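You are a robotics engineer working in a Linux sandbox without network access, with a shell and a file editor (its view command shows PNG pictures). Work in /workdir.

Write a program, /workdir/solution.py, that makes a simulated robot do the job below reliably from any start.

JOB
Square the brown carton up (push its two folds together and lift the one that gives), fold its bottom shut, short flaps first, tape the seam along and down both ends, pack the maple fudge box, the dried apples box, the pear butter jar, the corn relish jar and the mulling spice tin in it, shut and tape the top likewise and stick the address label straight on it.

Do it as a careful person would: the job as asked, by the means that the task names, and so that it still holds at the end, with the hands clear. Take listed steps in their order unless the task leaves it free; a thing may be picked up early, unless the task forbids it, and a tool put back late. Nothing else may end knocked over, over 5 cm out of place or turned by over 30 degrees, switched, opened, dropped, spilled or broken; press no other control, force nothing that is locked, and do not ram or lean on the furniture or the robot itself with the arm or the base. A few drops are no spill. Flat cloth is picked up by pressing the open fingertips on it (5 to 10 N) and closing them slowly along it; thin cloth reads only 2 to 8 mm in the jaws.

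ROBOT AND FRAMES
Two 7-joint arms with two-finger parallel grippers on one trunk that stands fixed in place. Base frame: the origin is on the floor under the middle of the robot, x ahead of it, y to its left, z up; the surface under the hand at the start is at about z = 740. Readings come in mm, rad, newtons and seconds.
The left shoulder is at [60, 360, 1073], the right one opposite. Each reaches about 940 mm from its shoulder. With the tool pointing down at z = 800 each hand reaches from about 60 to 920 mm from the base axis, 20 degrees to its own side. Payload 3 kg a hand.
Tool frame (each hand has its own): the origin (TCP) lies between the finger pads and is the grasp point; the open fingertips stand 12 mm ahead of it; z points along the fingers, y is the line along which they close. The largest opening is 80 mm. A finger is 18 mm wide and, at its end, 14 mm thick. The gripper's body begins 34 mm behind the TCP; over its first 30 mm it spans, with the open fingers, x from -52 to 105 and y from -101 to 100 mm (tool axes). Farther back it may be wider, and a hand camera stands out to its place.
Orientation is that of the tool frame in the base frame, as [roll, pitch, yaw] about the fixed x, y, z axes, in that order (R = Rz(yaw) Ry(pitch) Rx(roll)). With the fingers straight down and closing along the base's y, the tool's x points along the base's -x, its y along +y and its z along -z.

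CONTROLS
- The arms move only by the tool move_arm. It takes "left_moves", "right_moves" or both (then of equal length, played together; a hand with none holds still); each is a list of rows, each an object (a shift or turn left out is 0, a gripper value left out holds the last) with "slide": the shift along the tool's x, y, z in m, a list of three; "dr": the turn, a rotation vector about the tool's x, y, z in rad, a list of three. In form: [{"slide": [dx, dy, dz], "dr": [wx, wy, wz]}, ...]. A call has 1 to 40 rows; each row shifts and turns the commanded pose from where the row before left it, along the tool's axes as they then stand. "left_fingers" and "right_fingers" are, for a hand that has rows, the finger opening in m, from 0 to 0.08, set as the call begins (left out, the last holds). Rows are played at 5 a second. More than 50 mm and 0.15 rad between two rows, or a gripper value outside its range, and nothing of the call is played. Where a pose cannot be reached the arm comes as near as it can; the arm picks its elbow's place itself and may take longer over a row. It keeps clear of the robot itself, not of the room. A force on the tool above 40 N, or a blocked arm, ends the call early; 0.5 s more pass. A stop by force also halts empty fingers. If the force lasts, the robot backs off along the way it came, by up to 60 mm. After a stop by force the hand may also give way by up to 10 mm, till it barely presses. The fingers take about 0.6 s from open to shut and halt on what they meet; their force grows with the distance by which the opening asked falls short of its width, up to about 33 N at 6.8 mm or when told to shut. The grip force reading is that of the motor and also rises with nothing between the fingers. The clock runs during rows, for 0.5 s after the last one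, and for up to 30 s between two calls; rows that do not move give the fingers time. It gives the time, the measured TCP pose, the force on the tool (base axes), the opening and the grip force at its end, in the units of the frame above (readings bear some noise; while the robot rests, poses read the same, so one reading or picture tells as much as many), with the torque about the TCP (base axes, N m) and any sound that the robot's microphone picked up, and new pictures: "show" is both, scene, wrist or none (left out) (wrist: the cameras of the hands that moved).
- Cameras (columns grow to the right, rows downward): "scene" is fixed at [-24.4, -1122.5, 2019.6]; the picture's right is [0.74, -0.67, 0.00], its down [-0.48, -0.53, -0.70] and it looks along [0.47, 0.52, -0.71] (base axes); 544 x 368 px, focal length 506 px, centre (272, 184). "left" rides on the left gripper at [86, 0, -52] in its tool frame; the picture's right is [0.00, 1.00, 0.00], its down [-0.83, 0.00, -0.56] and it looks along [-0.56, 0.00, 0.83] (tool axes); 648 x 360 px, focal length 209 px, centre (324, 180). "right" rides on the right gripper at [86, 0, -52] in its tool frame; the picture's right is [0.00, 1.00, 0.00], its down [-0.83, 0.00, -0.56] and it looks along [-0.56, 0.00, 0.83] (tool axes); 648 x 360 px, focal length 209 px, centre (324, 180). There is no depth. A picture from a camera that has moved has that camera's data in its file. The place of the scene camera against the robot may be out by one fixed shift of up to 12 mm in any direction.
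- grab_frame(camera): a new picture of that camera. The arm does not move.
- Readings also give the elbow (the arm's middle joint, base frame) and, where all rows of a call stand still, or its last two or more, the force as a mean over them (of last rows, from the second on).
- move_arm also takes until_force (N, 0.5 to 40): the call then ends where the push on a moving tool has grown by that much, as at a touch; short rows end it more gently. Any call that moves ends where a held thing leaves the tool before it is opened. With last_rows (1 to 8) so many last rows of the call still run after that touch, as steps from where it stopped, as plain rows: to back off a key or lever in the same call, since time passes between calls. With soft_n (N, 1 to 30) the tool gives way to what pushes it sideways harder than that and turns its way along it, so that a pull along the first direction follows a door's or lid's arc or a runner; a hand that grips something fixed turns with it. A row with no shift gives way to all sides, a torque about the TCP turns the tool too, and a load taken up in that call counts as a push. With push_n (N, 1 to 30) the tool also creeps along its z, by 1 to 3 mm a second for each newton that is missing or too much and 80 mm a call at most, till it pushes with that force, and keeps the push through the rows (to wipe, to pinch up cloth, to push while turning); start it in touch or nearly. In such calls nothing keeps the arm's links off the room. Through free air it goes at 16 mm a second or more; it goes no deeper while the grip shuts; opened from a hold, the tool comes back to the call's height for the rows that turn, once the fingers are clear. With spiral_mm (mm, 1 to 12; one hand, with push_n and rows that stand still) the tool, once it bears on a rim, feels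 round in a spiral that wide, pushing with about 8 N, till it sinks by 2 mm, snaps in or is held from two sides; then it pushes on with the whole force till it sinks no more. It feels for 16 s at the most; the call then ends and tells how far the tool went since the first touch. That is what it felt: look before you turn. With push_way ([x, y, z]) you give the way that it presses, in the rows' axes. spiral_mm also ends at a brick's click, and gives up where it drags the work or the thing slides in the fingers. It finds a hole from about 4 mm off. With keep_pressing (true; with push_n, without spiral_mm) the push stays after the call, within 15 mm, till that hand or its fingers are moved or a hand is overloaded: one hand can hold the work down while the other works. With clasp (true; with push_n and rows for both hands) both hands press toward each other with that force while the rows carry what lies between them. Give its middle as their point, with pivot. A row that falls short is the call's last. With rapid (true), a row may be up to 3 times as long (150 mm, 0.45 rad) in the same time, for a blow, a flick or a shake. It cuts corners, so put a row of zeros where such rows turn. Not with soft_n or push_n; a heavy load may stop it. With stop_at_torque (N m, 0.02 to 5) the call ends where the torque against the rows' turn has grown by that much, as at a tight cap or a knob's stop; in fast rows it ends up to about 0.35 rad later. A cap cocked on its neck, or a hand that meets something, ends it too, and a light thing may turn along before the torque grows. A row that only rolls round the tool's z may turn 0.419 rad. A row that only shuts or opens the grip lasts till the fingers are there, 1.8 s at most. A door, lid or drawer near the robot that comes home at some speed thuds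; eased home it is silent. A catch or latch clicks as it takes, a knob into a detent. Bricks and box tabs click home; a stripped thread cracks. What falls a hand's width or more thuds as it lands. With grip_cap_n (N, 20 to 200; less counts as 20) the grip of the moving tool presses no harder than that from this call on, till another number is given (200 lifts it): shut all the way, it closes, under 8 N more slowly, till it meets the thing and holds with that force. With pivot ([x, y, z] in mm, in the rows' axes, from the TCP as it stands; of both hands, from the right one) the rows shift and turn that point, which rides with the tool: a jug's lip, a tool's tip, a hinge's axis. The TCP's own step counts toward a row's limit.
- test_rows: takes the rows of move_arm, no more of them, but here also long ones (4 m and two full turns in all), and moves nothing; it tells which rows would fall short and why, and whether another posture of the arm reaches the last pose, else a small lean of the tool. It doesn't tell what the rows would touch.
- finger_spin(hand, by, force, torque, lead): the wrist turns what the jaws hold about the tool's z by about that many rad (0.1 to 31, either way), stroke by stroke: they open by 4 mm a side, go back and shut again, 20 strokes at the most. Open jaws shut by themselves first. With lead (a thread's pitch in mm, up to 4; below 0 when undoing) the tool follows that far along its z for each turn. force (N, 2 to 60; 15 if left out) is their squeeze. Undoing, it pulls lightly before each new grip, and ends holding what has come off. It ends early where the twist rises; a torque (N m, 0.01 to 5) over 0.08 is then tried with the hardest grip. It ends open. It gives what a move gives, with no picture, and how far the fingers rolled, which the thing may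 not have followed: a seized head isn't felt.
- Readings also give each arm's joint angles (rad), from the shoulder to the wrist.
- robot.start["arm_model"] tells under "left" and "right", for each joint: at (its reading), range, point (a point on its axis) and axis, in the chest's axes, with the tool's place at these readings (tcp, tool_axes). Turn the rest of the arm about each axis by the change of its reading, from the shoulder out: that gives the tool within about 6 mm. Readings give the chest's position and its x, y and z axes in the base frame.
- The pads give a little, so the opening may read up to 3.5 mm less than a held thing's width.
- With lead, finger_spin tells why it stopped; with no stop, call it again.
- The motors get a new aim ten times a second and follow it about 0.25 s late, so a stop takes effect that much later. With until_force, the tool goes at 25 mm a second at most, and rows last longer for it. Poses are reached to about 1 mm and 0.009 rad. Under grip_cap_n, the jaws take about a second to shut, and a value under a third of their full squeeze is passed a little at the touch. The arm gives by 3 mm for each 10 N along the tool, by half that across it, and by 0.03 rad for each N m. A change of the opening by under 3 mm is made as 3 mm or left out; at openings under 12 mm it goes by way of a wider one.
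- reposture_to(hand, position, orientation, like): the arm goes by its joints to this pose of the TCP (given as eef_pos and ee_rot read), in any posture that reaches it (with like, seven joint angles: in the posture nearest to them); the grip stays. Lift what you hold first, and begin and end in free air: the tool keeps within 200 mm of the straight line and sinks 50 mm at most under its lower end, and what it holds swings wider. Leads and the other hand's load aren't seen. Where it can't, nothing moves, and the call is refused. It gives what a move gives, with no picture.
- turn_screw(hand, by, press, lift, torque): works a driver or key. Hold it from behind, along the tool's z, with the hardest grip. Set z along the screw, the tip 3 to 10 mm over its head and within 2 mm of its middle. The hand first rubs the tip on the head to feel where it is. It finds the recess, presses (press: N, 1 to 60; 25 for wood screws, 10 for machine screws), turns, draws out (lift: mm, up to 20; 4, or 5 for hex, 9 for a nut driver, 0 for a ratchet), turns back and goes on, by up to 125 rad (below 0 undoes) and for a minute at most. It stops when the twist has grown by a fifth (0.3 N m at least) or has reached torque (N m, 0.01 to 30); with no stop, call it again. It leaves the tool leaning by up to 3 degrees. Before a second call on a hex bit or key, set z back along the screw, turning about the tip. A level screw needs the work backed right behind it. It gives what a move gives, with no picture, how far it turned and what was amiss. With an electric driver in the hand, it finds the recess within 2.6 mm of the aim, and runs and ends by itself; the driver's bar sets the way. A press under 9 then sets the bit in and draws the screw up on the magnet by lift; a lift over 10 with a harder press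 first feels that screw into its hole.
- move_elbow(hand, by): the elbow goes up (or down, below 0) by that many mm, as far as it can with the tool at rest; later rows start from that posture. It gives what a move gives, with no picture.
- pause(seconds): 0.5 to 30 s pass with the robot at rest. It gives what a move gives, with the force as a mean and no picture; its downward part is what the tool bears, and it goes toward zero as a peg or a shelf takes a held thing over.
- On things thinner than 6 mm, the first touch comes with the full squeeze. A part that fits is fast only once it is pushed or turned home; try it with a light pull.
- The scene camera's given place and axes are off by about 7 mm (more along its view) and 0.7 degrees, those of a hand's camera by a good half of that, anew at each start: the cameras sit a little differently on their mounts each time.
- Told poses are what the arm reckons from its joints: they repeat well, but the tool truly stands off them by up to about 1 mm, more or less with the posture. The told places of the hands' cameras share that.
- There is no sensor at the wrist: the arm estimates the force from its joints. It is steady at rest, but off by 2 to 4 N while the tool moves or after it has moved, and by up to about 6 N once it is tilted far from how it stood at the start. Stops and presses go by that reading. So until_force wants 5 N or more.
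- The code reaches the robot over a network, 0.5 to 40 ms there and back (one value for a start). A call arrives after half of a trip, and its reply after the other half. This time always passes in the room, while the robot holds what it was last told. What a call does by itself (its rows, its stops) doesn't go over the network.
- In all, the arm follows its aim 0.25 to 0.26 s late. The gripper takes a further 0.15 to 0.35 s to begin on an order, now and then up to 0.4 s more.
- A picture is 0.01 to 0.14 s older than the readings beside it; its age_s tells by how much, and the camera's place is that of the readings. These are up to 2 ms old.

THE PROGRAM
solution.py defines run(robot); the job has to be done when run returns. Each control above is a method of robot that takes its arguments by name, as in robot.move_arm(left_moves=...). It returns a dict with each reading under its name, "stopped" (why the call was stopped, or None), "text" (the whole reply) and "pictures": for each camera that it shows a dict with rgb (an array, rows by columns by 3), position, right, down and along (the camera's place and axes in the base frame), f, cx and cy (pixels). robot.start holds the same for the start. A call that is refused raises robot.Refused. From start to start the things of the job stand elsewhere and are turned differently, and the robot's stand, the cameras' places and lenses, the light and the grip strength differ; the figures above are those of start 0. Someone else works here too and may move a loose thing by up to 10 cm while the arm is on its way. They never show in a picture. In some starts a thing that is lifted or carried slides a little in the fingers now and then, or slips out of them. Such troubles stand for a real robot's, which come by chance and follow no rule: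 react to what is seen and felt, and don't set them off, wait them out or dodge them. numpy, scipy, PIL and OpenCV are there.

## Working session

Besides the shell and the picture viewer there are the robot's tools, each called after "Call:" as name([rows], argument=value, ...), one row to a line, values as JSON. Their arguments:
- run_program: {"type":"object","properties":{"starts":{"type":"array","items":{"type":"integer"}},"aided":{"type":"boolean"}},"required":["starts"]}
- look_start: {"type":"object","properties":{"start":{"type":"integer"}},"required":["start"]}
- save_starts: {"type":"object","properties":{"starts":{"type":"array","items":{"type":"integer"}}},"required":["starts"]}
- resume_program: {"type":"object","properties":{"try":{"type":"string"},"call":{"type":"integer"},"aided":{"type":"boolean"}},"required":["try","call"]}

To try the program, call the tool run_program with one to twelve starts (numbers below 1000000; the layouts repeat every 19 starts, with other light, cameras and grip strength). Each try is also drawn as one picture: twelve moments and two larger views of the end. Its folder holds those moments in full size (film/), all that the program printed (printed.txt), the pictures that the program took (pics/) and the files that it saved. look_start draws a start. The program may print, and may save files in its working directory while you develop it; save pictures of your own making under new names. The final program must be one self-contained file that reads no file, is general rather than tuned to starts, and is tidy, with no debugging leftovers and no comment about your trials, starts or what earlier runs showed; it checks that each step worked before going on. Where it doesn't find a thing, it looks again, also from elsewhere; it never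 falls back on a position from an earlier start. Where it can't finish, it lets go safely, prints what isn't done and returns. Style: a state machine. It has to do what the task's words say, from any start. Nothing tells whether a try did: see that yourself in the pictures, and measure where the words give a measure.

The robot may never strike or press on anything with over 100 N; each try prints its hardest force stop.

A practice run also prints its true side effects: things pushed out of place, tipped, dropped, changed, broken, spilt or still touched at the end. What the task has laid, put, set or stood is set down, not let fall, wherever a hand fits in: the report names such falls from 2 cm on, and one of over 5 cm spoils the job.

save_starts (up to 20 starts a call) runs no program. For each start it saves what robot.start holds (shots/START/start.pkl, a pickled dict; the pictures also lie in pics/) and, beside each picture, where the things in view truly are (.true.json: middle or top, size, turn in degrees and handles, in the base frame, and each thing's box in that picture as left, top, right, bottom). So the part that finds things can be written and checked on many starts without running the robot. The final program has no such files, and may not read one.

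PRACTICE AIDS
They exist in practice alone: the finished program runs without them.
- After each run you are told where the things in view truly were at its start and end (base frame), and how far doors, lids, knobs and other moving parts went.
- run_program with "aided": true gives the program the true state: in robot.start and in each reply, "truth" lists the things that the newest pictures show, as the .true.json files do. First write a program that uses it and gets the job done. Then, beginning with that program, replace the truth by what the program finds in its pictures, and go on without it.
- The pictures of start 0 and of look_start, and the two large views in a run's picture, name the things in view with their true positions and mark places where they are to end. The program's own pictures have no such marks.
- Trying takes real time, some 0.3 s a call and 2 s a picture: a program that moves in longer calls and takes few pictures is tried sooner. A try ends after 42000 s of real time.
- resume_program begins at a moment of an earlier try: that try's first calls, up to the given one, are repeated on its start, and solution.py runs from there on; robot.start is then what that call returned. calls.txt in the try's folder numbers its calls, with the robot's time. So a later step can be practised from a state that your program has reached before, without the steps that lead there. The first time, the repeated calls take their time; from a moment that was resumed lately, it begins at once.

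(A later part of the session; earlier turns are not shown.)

```bash
cd /workdir; cat src/40_things.py src/45_body.py
```

```text
# ---------------------------------------------------------------- the things of the job

# A colour is its tones against the wood, and how far they may stray.
YELLOW = (0.10, -0.03, -0.37), (0.25, 0.12, 0.13)
GREEN = (-0.13, -0.58, -0.15), (0.40, 0.20, 0.20)
GOLD = (-0.05, -0.06, -0.30), (0.40, 0.12, 0.13)
WHITE = (0.35, -0.19, 0.35), (0.28, 0.10, 0.13)
MAROON = (-0.80, 0.40, 0.30), (0.40, 0.22, 0.15)
RED = (-0.45, 0.85, 0.27), (0.40, 0.28, 0.20)
TIMBER = (0.0, 0.0, 0.0), (0.60, 0.10, 0.13)

HALF_LONG, HALF_WIDE, BOARD, FLAP = 105.0, 75.0, 3.5, 75.0
LONG_HINGE, SHORT_HINGE = 55.6, 52.0
STRAIGHT, SHUT = (0, 0, 0, 0), (90, 90, 90, 90)
RIGHT_SIDE, FAR_END, LEFT_SIDE, NEAR_END = range(4)

LABEL_LONG, LABEL_WIDE, LABEL_HIGH = 114.0, 76.0, 75.0
ROLLER = vec(238, -33, 29.5)


def gun_solids(frame=Pose()):
    """The tape gun on its side, in a frame under its handle: handle, hub, roll, roller."""
    return [block((-58, -10, 14), (68, 10, 46), frame), drum(129.5, 28, 38, 8, 56.5, frame),
            drum(129.5, 28, 53, 8, 56, frame), drum(238, -33, 10, 3, 55, frame)]


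def gun_grip(slide=(0, 0)):
    """The tool's pose in the gun's frame, after a slide along its x and z."""
    return Pose((48, 0, 29.5), down(0)) @ Pose((slide[0], 0, slide[1]))


def feeder_solids(frame=Pose()):
    """The label and its feeder, in a frame under the label's free end."""
    half = LABEL_WIDE / 2
    return [block((0, -half, LABEL_HIGH - 0.3), (LABEL_LONG, half, LABEL_HIGH), frame),
            block((23, -59, 0), (141, 59, LABEL_HIGH - 1), frame)]


class Good:
    """One of the things to be packed; its frame stands on the table under its middle."""

    def __init__(self, name, size, colour):
        self.name, self.colour = name, colour
        self.round = size[0] == size[1]
        self.size = self.length, self.width, self.height = size
        self.frame = None
        self.packed = False

    def solids(self, frame=Pose()):
        if self.round:
            return [drum(0, 0, self.width / 2, 0, self.height, frame)]
        half = vec(self.length, self.width, 0) / 2
        return [block(-half, half + (0, 0, self.height), frame)]


def the_goods():
    return [Good("maple fudge box", (85, 48, 36), YELLOW),
            Good("dried apples box", (75, 50, 44), GREEN),
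            Good("mulling spice tin", (54, 54, 40), MAROON),
            Good("corn relish jar", (48, 48, 47), WHITE),
            Good("pear butter jar", (48, 48, 47), GOLD)]


def carton_solids(frame, skew, upper, lower):
    """Four walls, four upper and four lower flaps, round the z of a frame in their middle.

    Sides come in the order +y, -x, -y, +x; a flap is straight at 0 and shut at 90 degrees.
    """
    a, b = EX * HALF_LONG, heading(skew) * HALF_WIDE
    walls, flaps = [], {1: [], -1: []}
    for k, (middle, way) in enumerate(((b, -a), (-a, -b), (-b, a), (a, b))):
        half, hinge = np.linalg.norm(way), SHORT_HINGE if k % 2 else LONG_HINGE
        side = frame @ level(*middle, yaw_of(way))
        walls.append(block((-half, -BOARD, -hinge), (half, 0, hinge), side))
        for up, angle in ((1, upper[k]), (-1, lower[k])):
            fold = side @ Pose((0, -BOARD / 2, up * hinge), turn(EX, -up * angle))
            flaps[up].append(block((3 - half, -BOARD / 2, 0), (half - 3, BOARD / 2, up * FLAP), fold))
    return walls + flaps[1] + flaps[-1]


def lying_solids(opened):
    """The carton on its front wall, in a frame under that wall's middle, x toward the far fold."""
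    middle = vec(0, 0, BOARD) + HALF_WIDE * turn(EY, -opened)[:, 0]
    return carton_solids(Pose(middle, np.column_stack([-EX, -EZ, -EY])), opened, STRAIGHT, STRAIGHT)


class Carton:
    """The standing carton; its frame is on the table under it, x along the seam toward the robot."""

    def __init__(self, frame, skew):
        self.frame, self.skew = frame, skew
        self.upper, self.lower = list(STRAIGHT), STRAIGHT

    @property
    def middle(self):
        return LONG_HINGE + (FLAP if self.lower == STRAIGHT else BOARD / 2)

    @property
    def top(self):
        """The height of the shut long flaps over the table."""
        return self.middle + LONG_HINGE + BOARD / 2

    def solids(self, frame=Pose()):
        return carton_solids(frame @ Pose(EZ * self.middle), self.skew, self.upper, self.lower)

    def over(self, x, y, height=0.0):
        """A point given from the middle of the shut top."""
        return self.frame.at(x, y, self.top + height)

    def inward(self, side):
        """The yaw that points from a side to the middle."""
        return self.frame.yaw - 90 + 90 * side

    def on_flap(self, side, angle, radius, along=0.0, face=1):
        """A point on the outer (1) or inner (-1) face of an upper flap, were it at this angle."""
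        s, c = sin_cos(angle)
        reach, hinge = (HALF_LONG, SHORT_HINGE) if side % 2 else (HALF_WIDE, LONG_HINGE)
        out = reach + BOARD / 2 - radius * s + face * BOARD / 2 * c
        up = self.middle + hinge + radius * c + face * BOARD / 2 * s
        return self.frame.at(along, 0, up) - heading(self.inward(side)) * out

    def flap_support(self, views, side, angle, spread):
        """How well an upper flap's edges would show at this angle."""
        trial = copy.copy(self)
        trial.upper = self.upper[:side] + [angle] + self.upper[side + 1:]
        others = trial.solids()
        flap = others.pop(4 + side)
        score, length = edge_score([flap], self.frame, views, 8.0, others, spread)
        return score * length / (length + 150)

    def measure(self, views, reach, flaps, skews):
        """Fits the place, the skew and the flaps {side: (low, high)}; gives the fit's score."""
        self.frame, _ = fit(self.solids(), self.frame, views, reach, 6 + reach / 5, 10.0)
        for spread, step in ((1, 3.0), (0, 1.0)):
            for side, (low, high) in flaps.items():
                if not spread:
                    low, high = self.upper[side] - 3, self.upper[side] + 3
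                self.upper[side] = max(np.arange(low, high + 0.1, step),
                                       key=lambda angle: self.flap_support(views, side, angle, spread))
            found = []
            for self.skew in self.skew + step * np.array(skews):
                found.append((*fit(self.solids(), self.frame, views, 0, 2, 10.0, keep=1), self.skew))
            self.frame, score, self.skew = max(found, key=lambda result: result[1])
        return score


# ---------------------------------------------------------------- finding them

def likeness(tones, colour):
    middle, stray = colour
    return np.exp(-0.5 * (((tones - np.float32(middle)) / np.float32(stray)) ** 2).sum(-1))


def colour_map(views, colour, grid):
    """How much the points of a grid look like a colour, and in how many views they show."""
    sight = np.array([view.read(view.free, grid) > 0 for view in views])
    like = np.array([view.read(likeness(view.tones(), colour), grid) for view in views])
    return (like * sight).sum(0) / np.maximum(sight.sum(0), 1), sight.sum(0)


def colour_places(views, faces, colour, area, yaws, taken=(), keep=3):
    """Where in an area (x0, x1, y0, y1) the tops of these solids match a colour: (match, frame)."""
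    cell = 2.0
    reach = max(np.linalg.norm(face.corners[:, :2], axis=1).max() for face in faces) + 12
    rim = math.ceil(reach / cell)
    xs, ys = (np.arange(low - rim * cell, high + rim * cell, cell) for low, high in (area[:2], area[2:]))
    top = max(face.corners[:, 2].max() for face in faces)
    grid = table_grid(xs, ys, TABLE + top)
    like = colour_map(views, colour, grid)[0].astype(np.float32)
    for solid in taken:
        like[solid.distance(grid * (1, 1, 0) + (0, 0, solid.corners[:, 2].mean())) < 2] = 0
    local = table_grid(*[np.arange(-rim, rim + 1) * cell] * 2, 0)
    scores = []
    for yaw in yaws:
        spots = local @ turn(EZ, yaw)
        outside = np.min([(spots @ face.normals[:-2].T - face.offsets[:-2]).max(-1) for face in faces], 0)
        inner, band = outside < -1, (outside > 3) & (outside < 10)
        scores.append(cv2.filter2D(like, -1, inner / inner.sum() - 0.8 * band / band.sum()))
    best, which = np.max(scores, 0)[rim:-rim, rim:-rim], np.argmax(scores, 0)[rim:-rim, rim:-rim]
    peaks = np.argwhere((best == ndimage.maximum_filter(best, 15)) & (best > 0.15))
    peaks = sorted(peaks, key=lambda p: -best[p[0], p[1]])[:keep]
    return [(best[i, j], level(xs[i + rim], ys[j + rim], TABLE, yaws[which[i, j]])) for i, j in peaks]


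def find_shape(views, solids, faces, colour, area, yaws, taken=()):
    """The frame of a thing known by its shape and the colour of some top faces, or None."""
    found = []
    for match, frame in colour_places(views, faces, colour, area, yaws, taken):
        swing = yaws[1] - yaws[0] if len(yaws) > 1 else 0
        frame, score = fit(solids, frame, views, 3, swing, keep=1)
        if score > 0.42 and match + score > 0.85:
            found.append((match + score, frame))
    return max(found, key=lambda pair: pair[0])[1] if found else None


def find_good(views, good, area, taken=()):
    yaws = [0] if good.round else np.arange(-90, 90, 7.5)
    return find_shape(views, good.solids(), good.solids(), good.colour, area, yaws, taken)


def find_gun(views, area):
    return find_shape(views, gun_solids(), gun_solids()[:2], RED, area, np.arange(-180, 180, 5.0))


def find_handle(view, tool):
    """How the gun's handle lies in the jaws: the tool's shift along its x and z.

    The handle's width in the picture gives z, the place of its front end gives x.
    """
    def strength(steps, points, slide):
        return view.read(steps, tool @ gun_grip(slide).inv() @ np.array([points], float))

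    upright, across = np.float32(np.sqrt(view.steps(math.pi / 2))), np.float32(view.steps(0))
    across[int(view.pixels(tool.at(18, 0, -34))[1]) - 4:] = 0
    sides = [(x, y, 37.5) for x in range(-24, 24, 2) for y in (-11.5, 11.5)]
    z = max(np.arange(-30, 8, 0.1), key=lambda z: strength(upright, sides, (0, z)).sum())
    end = [(70, y, 41.5) for y in range(-6, 7, 2)]
    return vec(max(np.arange(-15, 40, 0.5), key=lambda x: strength(across, end, (x, z)).min()), z)


def find_label(views, area):
    """The frame under the label's free end, x along the label, or None."""
    middle = Pose((LABEL_LONG / 2, 0, 0))
    sheet = [block((-LABEL_LONG / 2, -LABEL_WIDE / 2, 0), (LABEL_LONG / 2, LABEL_WIDE / 2, LABEL_HIGH))]
    found = [fit(feeder_solids(), frame @ level(0, 0, 0, half_turn) @ middle.inv(), views, 15, 8)
             for _, frame in colour_places(views, sheet, WHITE, area, np.arange(-90, 90, 6.0), keep=2)
             for half_turn in (0, 180)]
    frame, score = max(found, key=lambda pair: pair[1], default=(None, 0))
    return fit(feeder_solids()[:1], frame, views, 3, 2, keep=1)[0] if score > 0.5 else None


def find_flat_carton(views, area):
    """Looks for the two dark slots of the flat carton, then for its edges."""
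    xs, ys = np.arange(area[0] - 140, area[1] + 140, 2.0), np.arange(area[2] - 140, area[3] + 140, 2.0)
    grid = table_grid(xs, ys, TABLE + 3 * BOARD)
    wood, sight = colour_map(views, TIMBER, grid)
    dark = np.max([view.read(-view.tones()[..., 0] * view.free, grid) for view in views], 0)
    lines = np.clip(cv2.morphologyEx(dark, cv2.MORPH_TOPHAT, np.ones((9, 9), np.uint8)), 0, 0.8)
    local = table_grid(*[np.arange(-70, 71) * 2.0] * 2, 0)
    places = []
    for yaw in np.arange(-180, 0, 2.0):
        x, y, _ = np.abs(np.moveaxis(local @ turn(EZ, yaw), 2, 0))
        slots, board = (x < 3) & (y > 58) & (y < 128), (x < 100) & (y < 120) & (x > 12)
        score = cv2.filter2D(lines, -1, slots / slots.sum() - board / board.sum())
        score *= cv2.filter2D(wood.astype(np.float32), -1, board / board.sum())
        i, j = np.unravel_index(score[70:-70, 70:-70].argmax(), (len(xs) - 140, len(ys) - 140))
        places.append((score[i + 70, j + 70], level(xs[i + 70], ys[j + 70], TABLE, yaw)))
    slot = Pose((HALF_LONG - 2 * HALF_WIDE, 0, 0))
    found = [fit(lying_solids(2), frame @ level(0, 0, 0, half_turn) @ slot, views, 9, 2, 10, keep=2)
             for _, frame in sorted(places, key=lambda pair: -pair[0])[:2] for half_turn in (0, 180)]
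    frame, score = max(found, key=lambda pair: pair[1])
    return frame if score > 0.3 else None


def find_lying_carton(views, frame, angles):
    """The carton lying near a frame, opened by one of these angles: (frame, angle, score)."""
    found = [(*fit(lying_solids(angle), frame, views, 30, 6, 12.0, keep=2), angle) for angle in angles]
    frame, _, angle = max(found, key=lambda result: result[1])
    found = [(*fit(lying_solids(angle + more), frame, views, 3, 1, 10.0, keep=1), angle + more)
             for more in (-2, -1, 0, 1, 2)]
    frame, score, angle = max(found, key=lambda result: result[1])
    return frame, angle, score


def find_table_edges(views):
    """The x of the table's front edge and the y of its left edge."""
    xs, ys = np.arange(400, 960, 2.0), np.arange(-700, 700, 2.0)
    grid = table_grid(xs, ys, TABLE)
    bare = np.zeros(grid.shape[:2])
    for view in views:
        _, red, blue = np.moveaxis(view.read(view.tones(), grid), 2, 0)
        bare += np.where((red < -0.13) & (blue > 0.22), 1, -0.5) * (view.read(view.free, grid) > 0)
    off = np.sign(bare)
    front = np.cumsum(off[:, (ys > -500) & (ys < 250)].sum(1))
    left = np.cumsum(off[xs > xs[front.argmax()]].sum(0)[::-1])
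    return xs[front.argmax()] + 1, ys[::-1][left.argmax()] - 1


# ---------------------------------------------------------------- the robot

REST = {LEFT: Pose((520, 330, 1060), down(0)), RIGHT: Pose((540, -480, 1060), down(0))}
REST_JOINTS = np.radians([0, 0, 0, 130, 0, 50, 0])
MIDDLE_YAW = {LEFT: -75.0, RIGHT: 50.0}
YAW_RANGE = 150.0


class Trouble(Exception):
    """A step did not work as planned."""


class Body:
    """The two arms, moved along poses given in the base frame."""

    def __init__(self, robot):
        self.robot = robot
        self.state = robot.start
        self.aim = {hand: self.pose(hand) for hand in HANDS}
        chest = Pose(robot.start["chest position"])
        self.chain = {hand: Chain(robot.start["arm_model"][hand], chest) for hand in HANDS}

    def pose(self, hand):
        R = Rotation.from_euler("xyz", self.state[hand + "_ee_rot"]).as_matrix()
        return Pose(self.state[hand + "_eef_pos"], R)

    def force(self, hand):
        return np.array(self.state[hand + "_contact_force"])

    def width(self, hand):
        return self.state[hand + "_width"]

    def joints(self, hand):
        return np.array(self.state[hand + "_joint angles"])

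    def heard(self, sound):
        return any(line.startswith("heard") and sound in line for line in self.state["text"].split("\n"))

    def reaches(self, hand, pose):
        if abs(wrap(look_yaw(pose) - MIDDLE_YAW[hand])) > YAW_RANGE:
            return False
        return self.chain[hand].solve(pose, REST_JOINTS) is not None

    def solids(self, hand):
        """The gripper, then the wrist and the forearm."""
        tool = self.pose(hand)
        points = self.chain[hand].forward(self.joints(hand))[1]
        forearm = points[3] - points[5]
        return hand_solids(self.width(hand), tool) + [
            drum(0, 0, 55, -270, -100, tool),
            drum(0, 0, 70, -70, np.linalg.norm(forearm), Pose(points[5], axes(forearm, EZ)))]

    def settle(self, *hands):
        """In free air, takes the measured poses as the commanded ones."""
        for hand in hands:
            self.aim[hand] = self.pose(hand)

    def play(self, tracks, fingers=None, **options):
        """Plays one pose a row for each hand; gives False if a touch that was asked for ended it."""
        count = len(next(iter(tracks.values())))
        for first in range(0, count, 40):
            call = dict(options)
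            for hand, poses in tracks.items():
                steps = [a.inv() @ b for a, b in zip([self.aim[hand]] + poses[first:], poses[first:first + 40])]
                call[hand + "_moves"] = [{"slide": (step.p / 1000).tolist(),
                                          "dr": Rotation.from_matrix(step.R).as_rotvec().tolist()}
                                         for step in steps]
                self.aim[hand] = poses[first + len(steps) - 1]
                if fingers and hand in fingers and first == 0:
                    call[hand + "_fingers"] = fingers[hand] / 1000
            self.state = self.robot.move_arm(**call)
            short = "short by" in self.state["text"]
            if short or self.state["stopped"]:
                self.settle(*tracks)
                if short or "until_force" not in options:
                    raise Trouble("a move was cut short: %s" % (self.state["stopped"] or "out of reach"))
                return False
        return True

    def follow(self, paths, step=40.0, swing=8.0, **options):
        """Moves hands through equally many waypoints, by step mm and swing degrees a row at most."""
        tracks = {hand: [] for hand in paths}
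        last = {hand: self.aim[hand] for hand in paths}
        for waypoints in zip(*paths.values()):
            gaps = [last[hand].gap(pose) for hand, pose in zip(paths, waypoints)]
            rows = max(1, *(math.ceil(max(mm / step, deg / swing) - 1e-6) for mm, deg in gaps))
            for hand, pose in zip(paths, waypoints):
                tracks[hand] += [last[hand].toward(pose, (i + 1) / rows) for i in range(rows)]
                last[hand] = pose
        return self.play(tracks, **options)

    def together(self, keys, **options):
        """Moves both hands through a list of {hand: pose}."""
        return self.follow({hand: [key[hand] for key in keys] for hand in HANDS}, **options)

    def go(self, hand, *poses, opening=None, **options):
        fingers = None if opening is None else {hand: opening}
        return self.follow({hand: poses}, fingers=fingers, **options)

    def shift(self, hand, by, **options):
        return self.go(hand, self.aim[hand].moved(by), **options)

    def route(self, hand, pose, height):
        """Waypoints up to a height, over and down to a pose, the wrist turning the way it can."""
        start = self.aim[hand]
        first = start.raised(max(start.p[2], height))
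        last = pose.raised(max(pose.p[2], height))
        a, b = (wrap(look_yaw(end) - MIDDLE_YAW[hand]) for end in (start, pose))
        halfway = first.swung(first.p, EZ, (b - a) / 2).toward(last.swung(last.p, EZ, (a - b) / 2), 0.5)
        return [first, halfway, last, pose]

    def travel(self, poses, height, **options):
        """Takes one or both hands through free air to these poses."""
        self.follow({hand: self.route(hand, pose, height) for hand, pose in poses.items()}, **options)
        self.settle(*poses)

    def rest(self, hand, pose=None):
        """Goes by the joints to the usual posture, from free air."""
        pose = pose or REST[hand]
        like = self.chain[hand].solve(pose, REST_JOINTS)
        self.state = self.robot.reposture_to(
            hand=hand, position=pose.p.tolist(), like=(REST_JOINTS if like is None else like).tolist(),
            orientation=Rotation.from_matrix(pose.R).as_euler("xyz").tolist())
        self.settle(hand)

    def grip(self, hand, opening, **options):
        """Sets the opening with the hand at rest, and gives the width that results."""
        self.play({hand: [self.aim[hand]] * 3}, {hand: opening}, **options)
        return self.width(hand)


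def look_yaw(pose):
    """The yaw that a hand faces, as down() takes it."""
    return yaw_of(pose.R[:, 1]) - 90


class Eyes:
    """The hands' cameras, corrected for their mounts and their colour casts."""

    def __init__(self, body):
        self.body = body
        self.mount = {hand: Pose() for hand in HANDS}
        self.gain = {hand: np.ones(3) for hand in HANDS}

    def shoot(self, hand):
        picture = self.body.robot.grab_frame(camera=hand)["pictures"][hand]
        other = RIGHT if hand == LEFT else LEFT
        return hand, picture, self.body.solids(hand)[:8] + self.body.solids(other)

    def develop(self, shot):
        hand, picture, robot_parts = shot
        view = View(picture, self.mount[hand], self.gain[hand])
        view.cover(robot_parts)
        return view

    def look(self, *hands):
        return [self.develop(self.shoot(hand)) for hand in hands]

    def calibrate(self, shots, tools):
        """Takes shots of the table, each with its tool pose and opening; tells whether it worked."""
        views = [self.develop(shot) for shot in shots]
        mounts = find_mounts([(shot[0], view, *tool) for shot, view, tool in zip(shots, views, tools)])
        if mounts is None:
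            return False
        grid = table_grid(np.arange(600, 900, 6), np.arange(-600, 280, 6), TABLE)
        for hand in HANDS:
            wood = np.vstack([view.read(view.rgb, grid)[view.read(view.free, grid) > 0]
                              for shot, view in zip(shots, views) if shot[0] == hand])
            self.mount[hand] = self.mount[hand] @ mounts[hand]
            self.gain[hand] = self.gain[hand] * WOOD / np.median(wood, 0)
        return True
```

```bash
cd /workdir; cat src/50_plan.py
```

```text
# ---------------------------------------------------------------- planning

FIRST_YAW, WORK_YAW = 125.0, 163.0
OVERHANG = 34.0
PACK_DEPTH = 10.0
SPARE_OPENING = 15.0


def flat_solids(frame):
    return [block((-106, -131, 0), (256, 131, 14), frame)]


def flat_room(frame):
    """The room that the lying carton and the fingers at its folds take."""
    return [block((-108, -132, 0), (258, 132, 160), frame), block((-135, -50, 0), (290, 50, 60), frame),
            block((-190, -105, 50), (-108, 105, 160), frame), block((-245, -18, 15), (-108, 18, 160), frame)]


def work_room(frame):
    """The room that the standing carton, its open flaps, the clasping hands and the gun take."""
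    return [drum(0, 0, 136, 0, 270, frame), block((-104, -156, 45), (104, 156, 135), frame),
            block((-103, -195, 76), (103, 195, 200), frame), block((-18, -225, 0), (18, 225, 80), frame),
            block((-205, -32, 45), (-100, 32, 200), frame)]


def open_carton(frame):
    """The carton as it stands while it is packed."""
    carton = Carton(frame, 90)
    carton.upper, carton.lower = [-78, 0, -78, 0], SHUT
    return carton.solids(frame)


def choose_site(room, feeder, xs, ys, yaw):
    """The site nearest to the first x and y whose room is clear of the feeder."""
    sites = [level(x, y, TABLE, yaw) for x in xs for y in ys]
    return min(sites, key=lambda site: abs(site.p[0] - xs[0]) + abs(site.p[1] - ys[0])
               - 8 * clearance(room(site), feeder, 12.0))


def drag_path(start, goal, obstacles):
    """Frames that take the flat carton to its site, as clear of other things as can be."""
    def path_by(shares):
        shift = (goal.p - start.p) * (*shares[:2], 0)
        return [start, level(*(start.p + shift), start.yaw + shares[2] * wrap(goal.yaw - start.yaw)), goal]

    def cost(path):
        frames = [a.toward(b, t) for a, b in zip(path, path[1:]) for t in (0.1, 0.3, 0.5, 0.7, 1)]
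        gaps = [clearance(flat_solids(frame), obstacles, 25.0) for frame in frames]
        return sum((25 - gap) ** 2 for gap in gaps) + sum(a.gap(b)[0] for a, b in zip(path, path[1:]))

    return min((path_by(shares) for shares in itertools.product((0.5, 0, 1), repeat=3)), key=cost)[1:]


Grasp = collections.namedtuple("Grasp", "yaw pitch roll depth")


def grasp_pose(good, frame, grasp):
    """The tool pose that takes a good standing at a frame, the fingers some depth down its sides."""
    R = turn(heading(grasp.yaw), grasp.roll) @ down(grasp.yaw, grasp.pitch)
    return tips_at(frame.at(0, 0, good.height - grasp.depth / 2), R, inset=grasp.depth / 2)


def grasp_room(good, pose, obstacles):
    """The clearance of the open hand as it comes down to a grasp."""
    opening = good.width + SPARE_OPENING
    return min(clearance(hand_solids(opening, pose.moved(EZ * up)), obstacles, 12.0) for up in (0, 35))


def find_grasp(body, hand, good, frame, obstacles, facing, pitches, rolls, depths):
    """The plainest grasp of a good that is clear of the obstacles and in reach, or None."""
    def awkwardness(grasp):
        return abs(wrap(grasp.yaw - facing)) / 8 + abs(grasp.pitch) + 2 * abs(grasp.roll) - 2 * grasp.depth

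    yaws = facing + np.arange(0, 360, 15) if good.round else (frame.yaw, frame.yaw + 180)
    options = sorted(itertools.starmap(Grasp, itertools.product(yaws, pitches, rolls, depths)), key=awkwardness)
    best, most = None, 1.5
    for grasp in options:
        pose = grasp_pose(good, frame, grasp)
        room = grasp_room(good, pose, obstacles)
        if room > most and body.reaches(hand, pose) and body.reaches(hand, pose.moved(EZ * 90)):
            best, most = grasp, room + 1
            if room > 5:
                break
    return best


def carry_height(good, start, goal, obstacles):
    """The least lift with which a hand takes a good from one tool pose to another."""
    for lift in (25.0, 62.0):
        poses = [start.toward(goal, share).moved(EZ * lift) for share in np.linspace(0, 1, 12)]
        load = [drum(*pose.p[:2], good.length * 0.6, TABLE + lift - 4, pose.p[2]) for pose in poses]
        hands = [part for pose in poses for part in hand_solids(good.width, pose)]
        if clearance(load + hands, obstacles, 6.0) > 5:
            return lift
    return 90.0


# Where each good goes in the carton, in the order of packing: x, y and the pitch of the hand.
# The boxes fill one row; the round things come down beside them.
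SLOTS = {"maple fudge box": (-56, 24, 14), "dried apples box": (59, 23, 12),
         "pear butter jar": (-62, -25, 14), "corn relish jar": (62, -25, 14),
         "mulling spice tin": (-1, -21, -10)}


class Layout:
    """What stands where on the table, and where the work is done."""

    def __init__(self, body, edges, label, gun, flat, goods):
        self.body = body
        self.front, self.left = edges
        self.label, self.gun, self.flat = label, gun, flat
        self.goods = sorted(goods, key=lambda good: list(SLOTS).index(good.name))
        feeder = feeder_solids(label)
        self.flat_site = choose_site(flat_room, feeder, self.front + 131 - OVERHANG - np.arange(0, 25, 8),
                                     np.arange(-125, -200, -10), -90)
        nearest = self.front + 76
        self.work_site = choose_site(work_room, feeder, np.arange(max(nearest, 636), nearest - 1, -5),
                                     np.arange(-70, -160, -5), WORK_YAW)
        self.kept_free = flat_room(self.flat_site) + work_room(self.work_site)

    @property
    def area(self):
        return self.front, 950, -500, self.left

    def obstacles(self, but=None):
        """What stands on the table, the carton aside."""
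        solids = feeder_solids(self.label) + gun_solids(self.gun)
        for good in self.goods:
            if good is not but and not good.packed:
                solids += good.solids(good.frame)
        return solids

    def packing_grasp(self, good, carton):
        """How the left hand takes a good when its turn to be packed has come, or None."""
        later = self.goods[self.goods.index(good) + 1:]
        obstacles = feeder_solids(self.label) + carton
        obstacles += [other.solids(other.frame)[0] for other in later if not other.packed]
        return find_grasp(self.body, LEFT, good, good.frame, obstacles, WORK_YAW + 90,
                          [SLOTS[good.name][2]], [0], [PACK_DEPTH])

    def is_ready(self, good):
        """Whether a good is out of the way and can be packed from where it stands."""
        return (clearance(good.solids(good.frame), self.kept_free) > 8
                and self.packing_grasp(good, open_carton(self.work_site)) is not None)

    def would_be_ready(self, goods, moved, spot):
        moved.frame, before = spot, moved.frame
        ready = all(self.is_ready(good) for good in goods)
        moved.frame = before
        return ready

    def parking_grasp(self, hands, good, frame, obstacles):
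        """The first of these hands that can take a good and its grasp, or None."""
        for hand in hands:
            grasp = find_grasp(self.body, hand, good, frame, obstacles, -40 if hand == LEFT else 30,
                               (0, 10, 20, 30, 40), (0, -12, 12), (22, 15))
            if grasp:
                return hand, grasp
        return None

    def free_spots(self, good, obstacles, near, yaw):
        """Places with room round them for a good and the fingers, the nearest to a point first."""
        spots = [level(x, y, TABLE, yaw) for x in np.arange(self.front + good.width / 2 + 20, 860, 12)
                 for y in np.arange(self.left - good.length / 2 - 12, -250, -12)]
        spots.sort(key=lambda spot: np.linalg.norm((spot.p - near) * (0.6, 1, 0)))
        for side in (26, 16):
            half = vec(good.length / 2 + 10, good.width / 2 + side, 0)
            for spot in spots:
                if clearance([block(-half, half + (0, 0, 80), spot)], obstacles, 1.0) > 0:
                    yield spot

    def parking_move(self, good, carton):
        """How to carry a good to where it is ready, or to the left hand: (hand, grasp, spot), or None."""
        obstacles = self.obstacles(but=good) + carton
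        hand, grasp = self.parking_grasp(HANDS, good, good.frame, obstacles) or (None, None)
        if hand is None:
            return None
        if hand == LEFT:
            spots = self.free_spots(good, obstacles, self.work_site.at(40, -330, 0), WORK_YAW + 90)
            spots = (spot for spot in spots if clearance(good.solids(spot), self.kept_free) > 12)
        else:
            spots = self.free_spots(good, obstacles, vec(self.front + 120, 0, TABLE), 0)
        ready = [good] + [other for other in self.goods if not other.packed and self.is_ready(other)]
        for spot in itertools.islice(spots, 200):
            pose = grasp_pose(good, spot, grasp._replace(yaw=spot.yaw, roll=0))
            if grasp_room(good, pose, obstacles) > 5 and self.body.reaches(hand, pose):
                if hand == LEFT and self.would_be_ready(ready, good, spot):
                    return hand, grasp, spot
                if hand == RIGHT and self.parking_grasp([LEFT], good, spot, obstacles):
                    return hand, grasp, spot
        return None

    def sliding_move(self, good, carton):
        """How to draw a good out of a tight place by its top: (hand, tool pose, shift), or None."""
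        obstacles = self.obstacles(but=good) + carton
        shifts = [heading(180 + side) * mm for mm in (55, 80, 105) for side in (0, 30, -30, 60, -60)]
        for shift in shifts:
            way = [good.solids(good.frame.moved(shift * share))[0] for share in (0.5, 1)]
            if good.frame.p[0] + shift[0] > self.front + 50 and clearance(way, obstacles) > 4:
                if self.parking_grasp(HANDS, good, good.frame.moved(shift), obstacles):
                    break
        else:
            return None
        end = good.frame.R[:, 0] * -np.sign(good.frame.R[0, 0]) * (good.length - good.width) * 0.7
        for pitch, share, hand, side in itertools.product((0, 10, 20), (0, 0.6, 1.15), HANDS, (0, 45, -45)):
            point = good.frame.at(0, 0, good.height) + end * share
            yaw = yaw_of(point - self.body.chain[hand].points[1]) + side
            pose = tips_at(point, down(yaw, pitch), edge=9 if pitch else 0)
            fingers = [part for at in (pose, pose.moved(shift)) for part in hand_solids(0, at)]
            if clearance(fingers, obstacles) > 2.5 and self.body.reaches(hand, pose.moved(-EZ * 4)):
                return hand, pose, shift
        return None
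```

```bash
cd /workdir; cat src/60_skills.py
```

```text
# ---------------------------------------------------------------- skills

# Where the two hands look at the table from: x, y, z, yaw and tilt.
STATIONS = [((620, 150, 1010, 0, 0), (620, -380, 1010, 0, 0)),
            ((700, 130, 960, -80, -20), (700, -480, 960, -80, -20)),
            ((620, -20, 960, 60, 5), (700, -450, 960, 80, 5)),
            ((600, 270, 940, -25, 0), (670, -600, 950, 0, 0)),
            ((640, 140, 930, -10, 10), (700, -230, 950, 25, 10))]
LOW_HOVER = 820.0
GUN_UP = Pose((650, -520, 1060), down(0))
GUN_ASIDE = GUN_UP.swung(GUN_UP.p, EX, 75)


def other_hand(hand):
    return RIGHT if hand == LEFT else LEFT


def around(frame, reach):
    x, y, _ = frame.p
    return x - reach, x + reach, y - reach, y + reach


def within(a, b, mm, degrees):
    distance, angle = a.gap(b)
    return distance <= mm and angle <= degrees


def require(condition, otherwise):
    if not condition:
        raise Trouble(otherwise)


class Skills:
    """What the robot knows of the table, and the moves that the steps of the job share."""

    def __init__(self, robot):
        self.body = Body(robot)
        self.eyes = Eyes(self.body)
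        self.layout = self.carton = None
        self.held = {}
        self.handle_seen, self.gun_slide = np.zeros(2), np.zeros(2)

    @property
    def free_height(self):
        """A height of the TCP at which a hand passes over everything."""
        return TABLE + self.carton.top + FLAP + 45 if self.carton else 880.0

    def travel(self, poses, **options):
        self.body.travel(poses, self.free_height, **options)

    def stand_by(self, *hands):
        away = {hand: REST[hand] for hand in hands if not within(self.body.aim[hand], REST[hand], 15, 10)}
        if away:
            self.travel(away, fingers=dict.fromkeys(away, 80))
        for hand in away:
            self.body.rest(hand)

    def visit(self, station):
        """Takes both hands to a station and gives their shots."""
        poses = {hand: Pose((x, y, max(z, self.free_height)), down(yaw, tilt))
                 for hand, (x, y, z, yaw, tilt) in zip(HANDS, station)}
        self.travel(poses, fingers=dict.fromkeys(HANDS, 80))
        return [self.eyes.shoot(hand) for hand in HANDS]

    # ---- the goods

    def carton_room(self):
        return self.carton.solids(self.carton.frame) if self.carton else flat_solids(self.layout.flat)

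    def see_good(self, good, views, reach):
        """Finds a good near where it last stood; tells whether it did."""
        frame = find_good(views, good, around(good.frame, reach), self.layout.obstacles(but=good))
        if frame:
            good.frame = level(*frame.p, good.frame.yaw + (0 if good.round else wrap(frame.yaw - good.frame.yaw, 180)))
        return frame is not None

    def come_over(self, hand, good, pose, opening):
        """Hovers over a good; gives the pose corrected for where it is, or None if it was moved."""
        planned = good.frame
        self.stand_by(other_hand(hand))
        self.travel({hand: pose.raised(LOW_HOVER)}, fingers={hand: opening})
        require(self.see_good(good, self.eyes.look(hand), 110), "the %s is not where it was" % good.name)
        return good.frame @ planned.inv() @ pose if within(good.frame, planned, 7, 7) else None

    def take(self, hand, good, grasp):
        """Closes a hand on a good; tells whether it did."""
        pose = self.come_over(hand, good, grasp_pose(good, good.frame, grasp), good.width + SPARE_OPENING)
        if pose is None:
            return False
        require(self.body.go(hand, pose.raised(LOW_HOVER), pose, step=10, until_force=12),
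                "the fingers met something over the %s" % good.name)
        width = self.body.grip(hand, 0, grip_cap_n=20)
        require(-12 < width - good.width < 4, "the %s is not in the jaws" % good.name)
        self.held[hand] = good, pose
        return True

    def still_holds(self, hand):
        good, _ = self.held[hand]
        require(self.body.width(hand) > good.width - 12, "the %s has slipped out" % good.name)

    def set_down(self, hand, pose):
        """Lowers the held good from above a pose till it stands, lets go and rises."""
        good, _ = self.held[hand]
        self.still_holds(hand)
        self.body.go(hand, pose.moved(EZ * 16), step=15)
        self.body.go(hand, pose.moved(-EZ * 2), step=3, until_force=7)
        self.body.grip(hand, good.width + SPARE_OPENING, grip_cap_n=200)
        del self.held[hand]
        self.body.go(hand, self.body.aim[hand].raised(LOW_HOVER + 15), step=15)

    def park(self, good, hand, grasp, spot):
        if self.take(hand, good, grasp):
            start, goal = self.body.aim[hand], grasp_pose(good, spot, grasp._replace(yaw=spot.yaw, roll=0))
            lift = 200 if self.carton else carry_height(good, start, goal, self.layout.obstacles(but=good))
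            self.body.shift(hand, EZ * 25, step=8)
            self.body.travel({hand: goal.moved(EZ * lift)}, start.p[2] + lift, step=25)
            good.frame = spot
            self.set_down(hand, goal)
            require(self.see_good(good, self.eyes.look(hand), 50), "the %s is not where it was put" % good.name)

    def draw_out(self, good, hand, pose, shift):
        pose = self.come_over(hand, good, pose, 0)
        if pose:
            self.body.go(hand, pose.raised(LOW_HOVER), pose.moved(EZ * 4), step=10, until_force=12)
            self.body.go(hand, pose.moved(-EZ * 3), pose.moved(shift - EZ * 3), step=4)
            self.body.go(hand, self.body.aim[hand].raised(LOW_HOVER + 15), step=15)
            good.frame = good.frame.moved(shift / 2)
            require(self.see_good(good, self.eyes.look(hand), 80), "the %s is not where it was drawn" % good.name)

    def make_ready(self, goods):
        """Moves one of these goods toward a place from which it can be packed."""
        for plan, move in ((self.layout.parking_move, self.park), (self.layout.sliding_move, self.draw_out)):
            for good in goods:
                how = plan(good, self.carton_room())
                if how:
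                    return move(good, *how)
        raise Trouble("there is no way to move the %s" % goods[0].name)

    # ---- the carton

    def see_flat(self, views):
        """Finds the flat carton near where it last lay; tells whether it has stayed there."""
        before = self.layout.flat
        frame, score = fit(lying_solids(2), before, views, 110, 15, 10.0)
        require(score > 0.25, "the flat carton is not where it was")
        self.layout.flat = frame
        return within(frame, before, 8, 4)

    def see_lying(self, views, angles):
        """Finds the lying carton and gives how far it stands open."""
        self.layout.flat, opened, score = find_lying_carton(views, self.layout.flat, angles)
        require(score > 0.25, "the lying carton is not where it was")
        return opened

    def see_carton(self, views, flaps=None, skews=(0,)):
        """Measures the standing carton; tells whether it has stayed where it was."""
        before = self.carton.frame
        score = self.carton.measure(views, 110, flaps or {}, skews)
        if score < 0.25:
            self.carton.frame = before
            raise Trouble("the carton does not stand where it did")
        return within(self.carton.frame, before, 8, 4)

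    def watch_pose(self, hand):
        """A pose from which a hand looks down at the carton over one of its corners."""
        carton, side = self.carton, 1 if hand == RIGHT else -1
        height = max(carton.top + 130, self.free_height - TABLE)
        return Pose(carton.frame.at(-130 * side, 120 * side, height), down(carton.frame.yaw - 131 + 90 * side))

    def watch(self, flaps=None, skews=(0,)):
        """Measures the carton from two opposite corners, and gives the views."""
        self.travel({hand: self.watch_pose(hand) for hand in HANDS}, fingers=dict.fromkeys(HANDS, 80))
        views = self.eyes.look(*HANDS)
        self.see_carton(views, flaps, skews)
        return views

    def approach(self, hovers, fingers):
        """Brings hands to poses that go by the carton's place; tells whether it has stayed there."""
        self.travel(hovers, fingers=fingers)
        return self.see_carton(self.eyes.look(*HANDS))

    def on_flap(self, side, angle, radius, tilt, along=0.0, edge=None):
        """The pose with the fingertips on the outer face of an upper flap, were it at this angle."""
        if edge is None:
            edge = np.interp(angle + tilt - 90, (-8, 8), (-9, 9))
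        return tips_at(self.carton.on_flap(side, angle, radius, along), down(self.carton.inward(side), tilt), edge)

    def carry_by_flap(self, side, goal):
        """Pinches an upright flap with the right hand and takes the carton to a goal."""
        carton, body = self.carton, self.body

        def pinch(radius):
            angle = carton.upper[side]
            return Pose(carton.on_flap(side, angle, radius, face=0), down(carton.inward(side) + 90))

        self.stand_by(LEFT)
        if self.approach({RIGHT: pinch(110)}, {RIGHT: 40}):
            require(body.go(RIGHT, pinch(110), pinch(60), step=10, until_force=10), "the fingers met the flap's edge")
            require(2 < body.grip(RIGHT, 0) < 6, "the flap is not in the jaws")
            start = body.aim[RIGHT]
            end = goal @ carton.frame.inv() @ start
            body.go(RIGHT, start.moved(EZ * 3), end.moved(EZ * 3), end, step=10, swing=4)
            carton.frame = goal
            body.grip(RIGHT, 40)
            body.shift(RIGHT, EZ * 60, step=20)

    def draw_by_top(self, goal):
        """Presses on the shut top with the right hand and draws the carton to a goal."""
        carton, body = self.carton, self.body

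        def palm(height):
            return tips_at(carton.over(0, 0, height), down(carton.frame.yaw - 180))

        self.stand_by(LEFT)
        if self.approach({RIGHT: palm(70)}, {RIGHT: 80}):
            body.go(RIGHT, palm(70), palm(8), step=20)
            body.go(RIGHT, palm(-6), step=4)
            carton.frame = goal
            body.go(RIGHT, palm(-6), step=8, swing=3)
            body.go(RIGHT, palm(60), step=15)

    # ---- the tape gun

    def see_gun(self, views):
        """Finds the gun near where it last lay; tells whether it has stayed there."""
        before = self.layout.gun
        frame, score = fit(gun_solids(), before, views, 110, 15)
        require(score > 0.4, "the tape gun is not where it was")
        self.layout.gun = frame
        return within(frame, before, 8, 4)

    def see_handle(self):
        view, = self.eyes.look(RIGHT)
        return find_handle(view, self.body.pose(RIGHT))

    def gun_sits_well(self):
        """Measures how far the gun has slid in the jaws."""
        require(self.body.width(RIGHT) > 15, "the tape gun has slipped out")
        slide = self.see_handle() - self.handle_seen
        if (np.abs(slide - self.gun_slide) > (7, 3)).any():
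            self.gun_slide = slide
        return (np.abs(self.gun_slide) < (10, 6)).all()

    def lay_gun_down(self):
        body, pose = self.body, self.layout.gun @ gun_grip(self.gun_slide)
        body.go(RIGHT, pose.moved(EZ * 15), step=12)
        body.go(RIGHT, pose.moved(-EZ), step=3, until_force=12)
        body.grip(RIGHT, 55)
        del self.held[RIGHT]
        body.go(RIGHT, body.aim[RIGHT].raised(860), step=20)

    def return_gun(self):
        """Takes the gun from free air to its place."""
        self.body.go(RIGHT, GUN_ASIDE, GUN_UP, step=20, swing=4)
        self.gun_sits_well()
        self.body.go(RIGHT, (self.layout.gun @ gun_grip(self.gun_slide)).moved(EZ * 70), step=20, swing=4)
        self.body.settle(RIGHT)
        self.gun_sits_well()
        self.lay_gun_down()

    def take_gun(self):
        """Lifts the gun by its handle and swings it out; takes it anew if it slides."""
        body = self.body
        for _ in range(6):
            for height in (920, 835):
                body.travel({RIGHT: (self.layout.gun @ gun_grip()).raised(height)}, height, fingers={RIGHT: 55})
                stayed = self.see_gun(self.eyes.look(RIGHT))
            if not stayed:
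                continue
            pose = self.layout.gun @ gun_grip()
            require(body.go(RIGHT, pose.raised(835), pose, step=10, until_force=12), "the fingers met the tape gun")
            require(abs(body.grip(RIGHT, 0, grip_cap_n=200) - 22) < 3, "the tape gun is not in the jaws")
            self.held[RIGHT] = None, pose
            self.handle_seen, self.gun_slide = self.see_handle(), np.zeros(2)
            body.shift(RIGHT, EZ * 30, step=5)
            if not self.gun_sits_well():
                self.lay_gun_down()
                continue
            body.go(RIGHT, pose.raised(850), GUN_UP, step=14, swing=3)
            body.go(RIGHT, GUN_ASIDE, swing=4)
            if self.gun_sits_well():
                return
            self.return_gun()
        raise Trouble("the tape gun does not stay in the jaws")

    def roller_pose(self, x, height, lean):
        """The pose that has the gun's roller at a point along the seam, the gun leaning forward."""
        seam = self.carton.frame.R[:, 0]
        s, c = sin_cos(lean)
        R = axes(np.cross(EZ, seam), -EZ * c - seam * s)
        return Pose(self.carton.over(x, 0, height) - R @ ROLLER, R) @ gun_grip(self.gun_slide)

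    def roll(self, *points, step=4.0, swing=3.0):
        self.body.go(RIGHT, *(self.roller_pose(*point) for point in points), step=step, swing=swing)

    def bear_on(self, point, lean, way, lag):
        """Advances the roller till it lags behind its aim; gives the aim that presses by this lag."""
        point, way = vec(*point), vec(*way)
        for _ in range(8):
            self.roll((*point, lean), step=3)
            roller = self.body.pose(RIGHT) @ gun_grip(self.gun_slide).inv() @ ROLLER
            behind = (point - (self.carton.frame.inv() @ roller - EZ * self.carton.top)[[0, 2]]) @ way
            if behind > 0.55 * lag:
                return point + way * (lag - behind)
            point = point + way * 3
        raise Trouble("the roller does not meet the carton")
```

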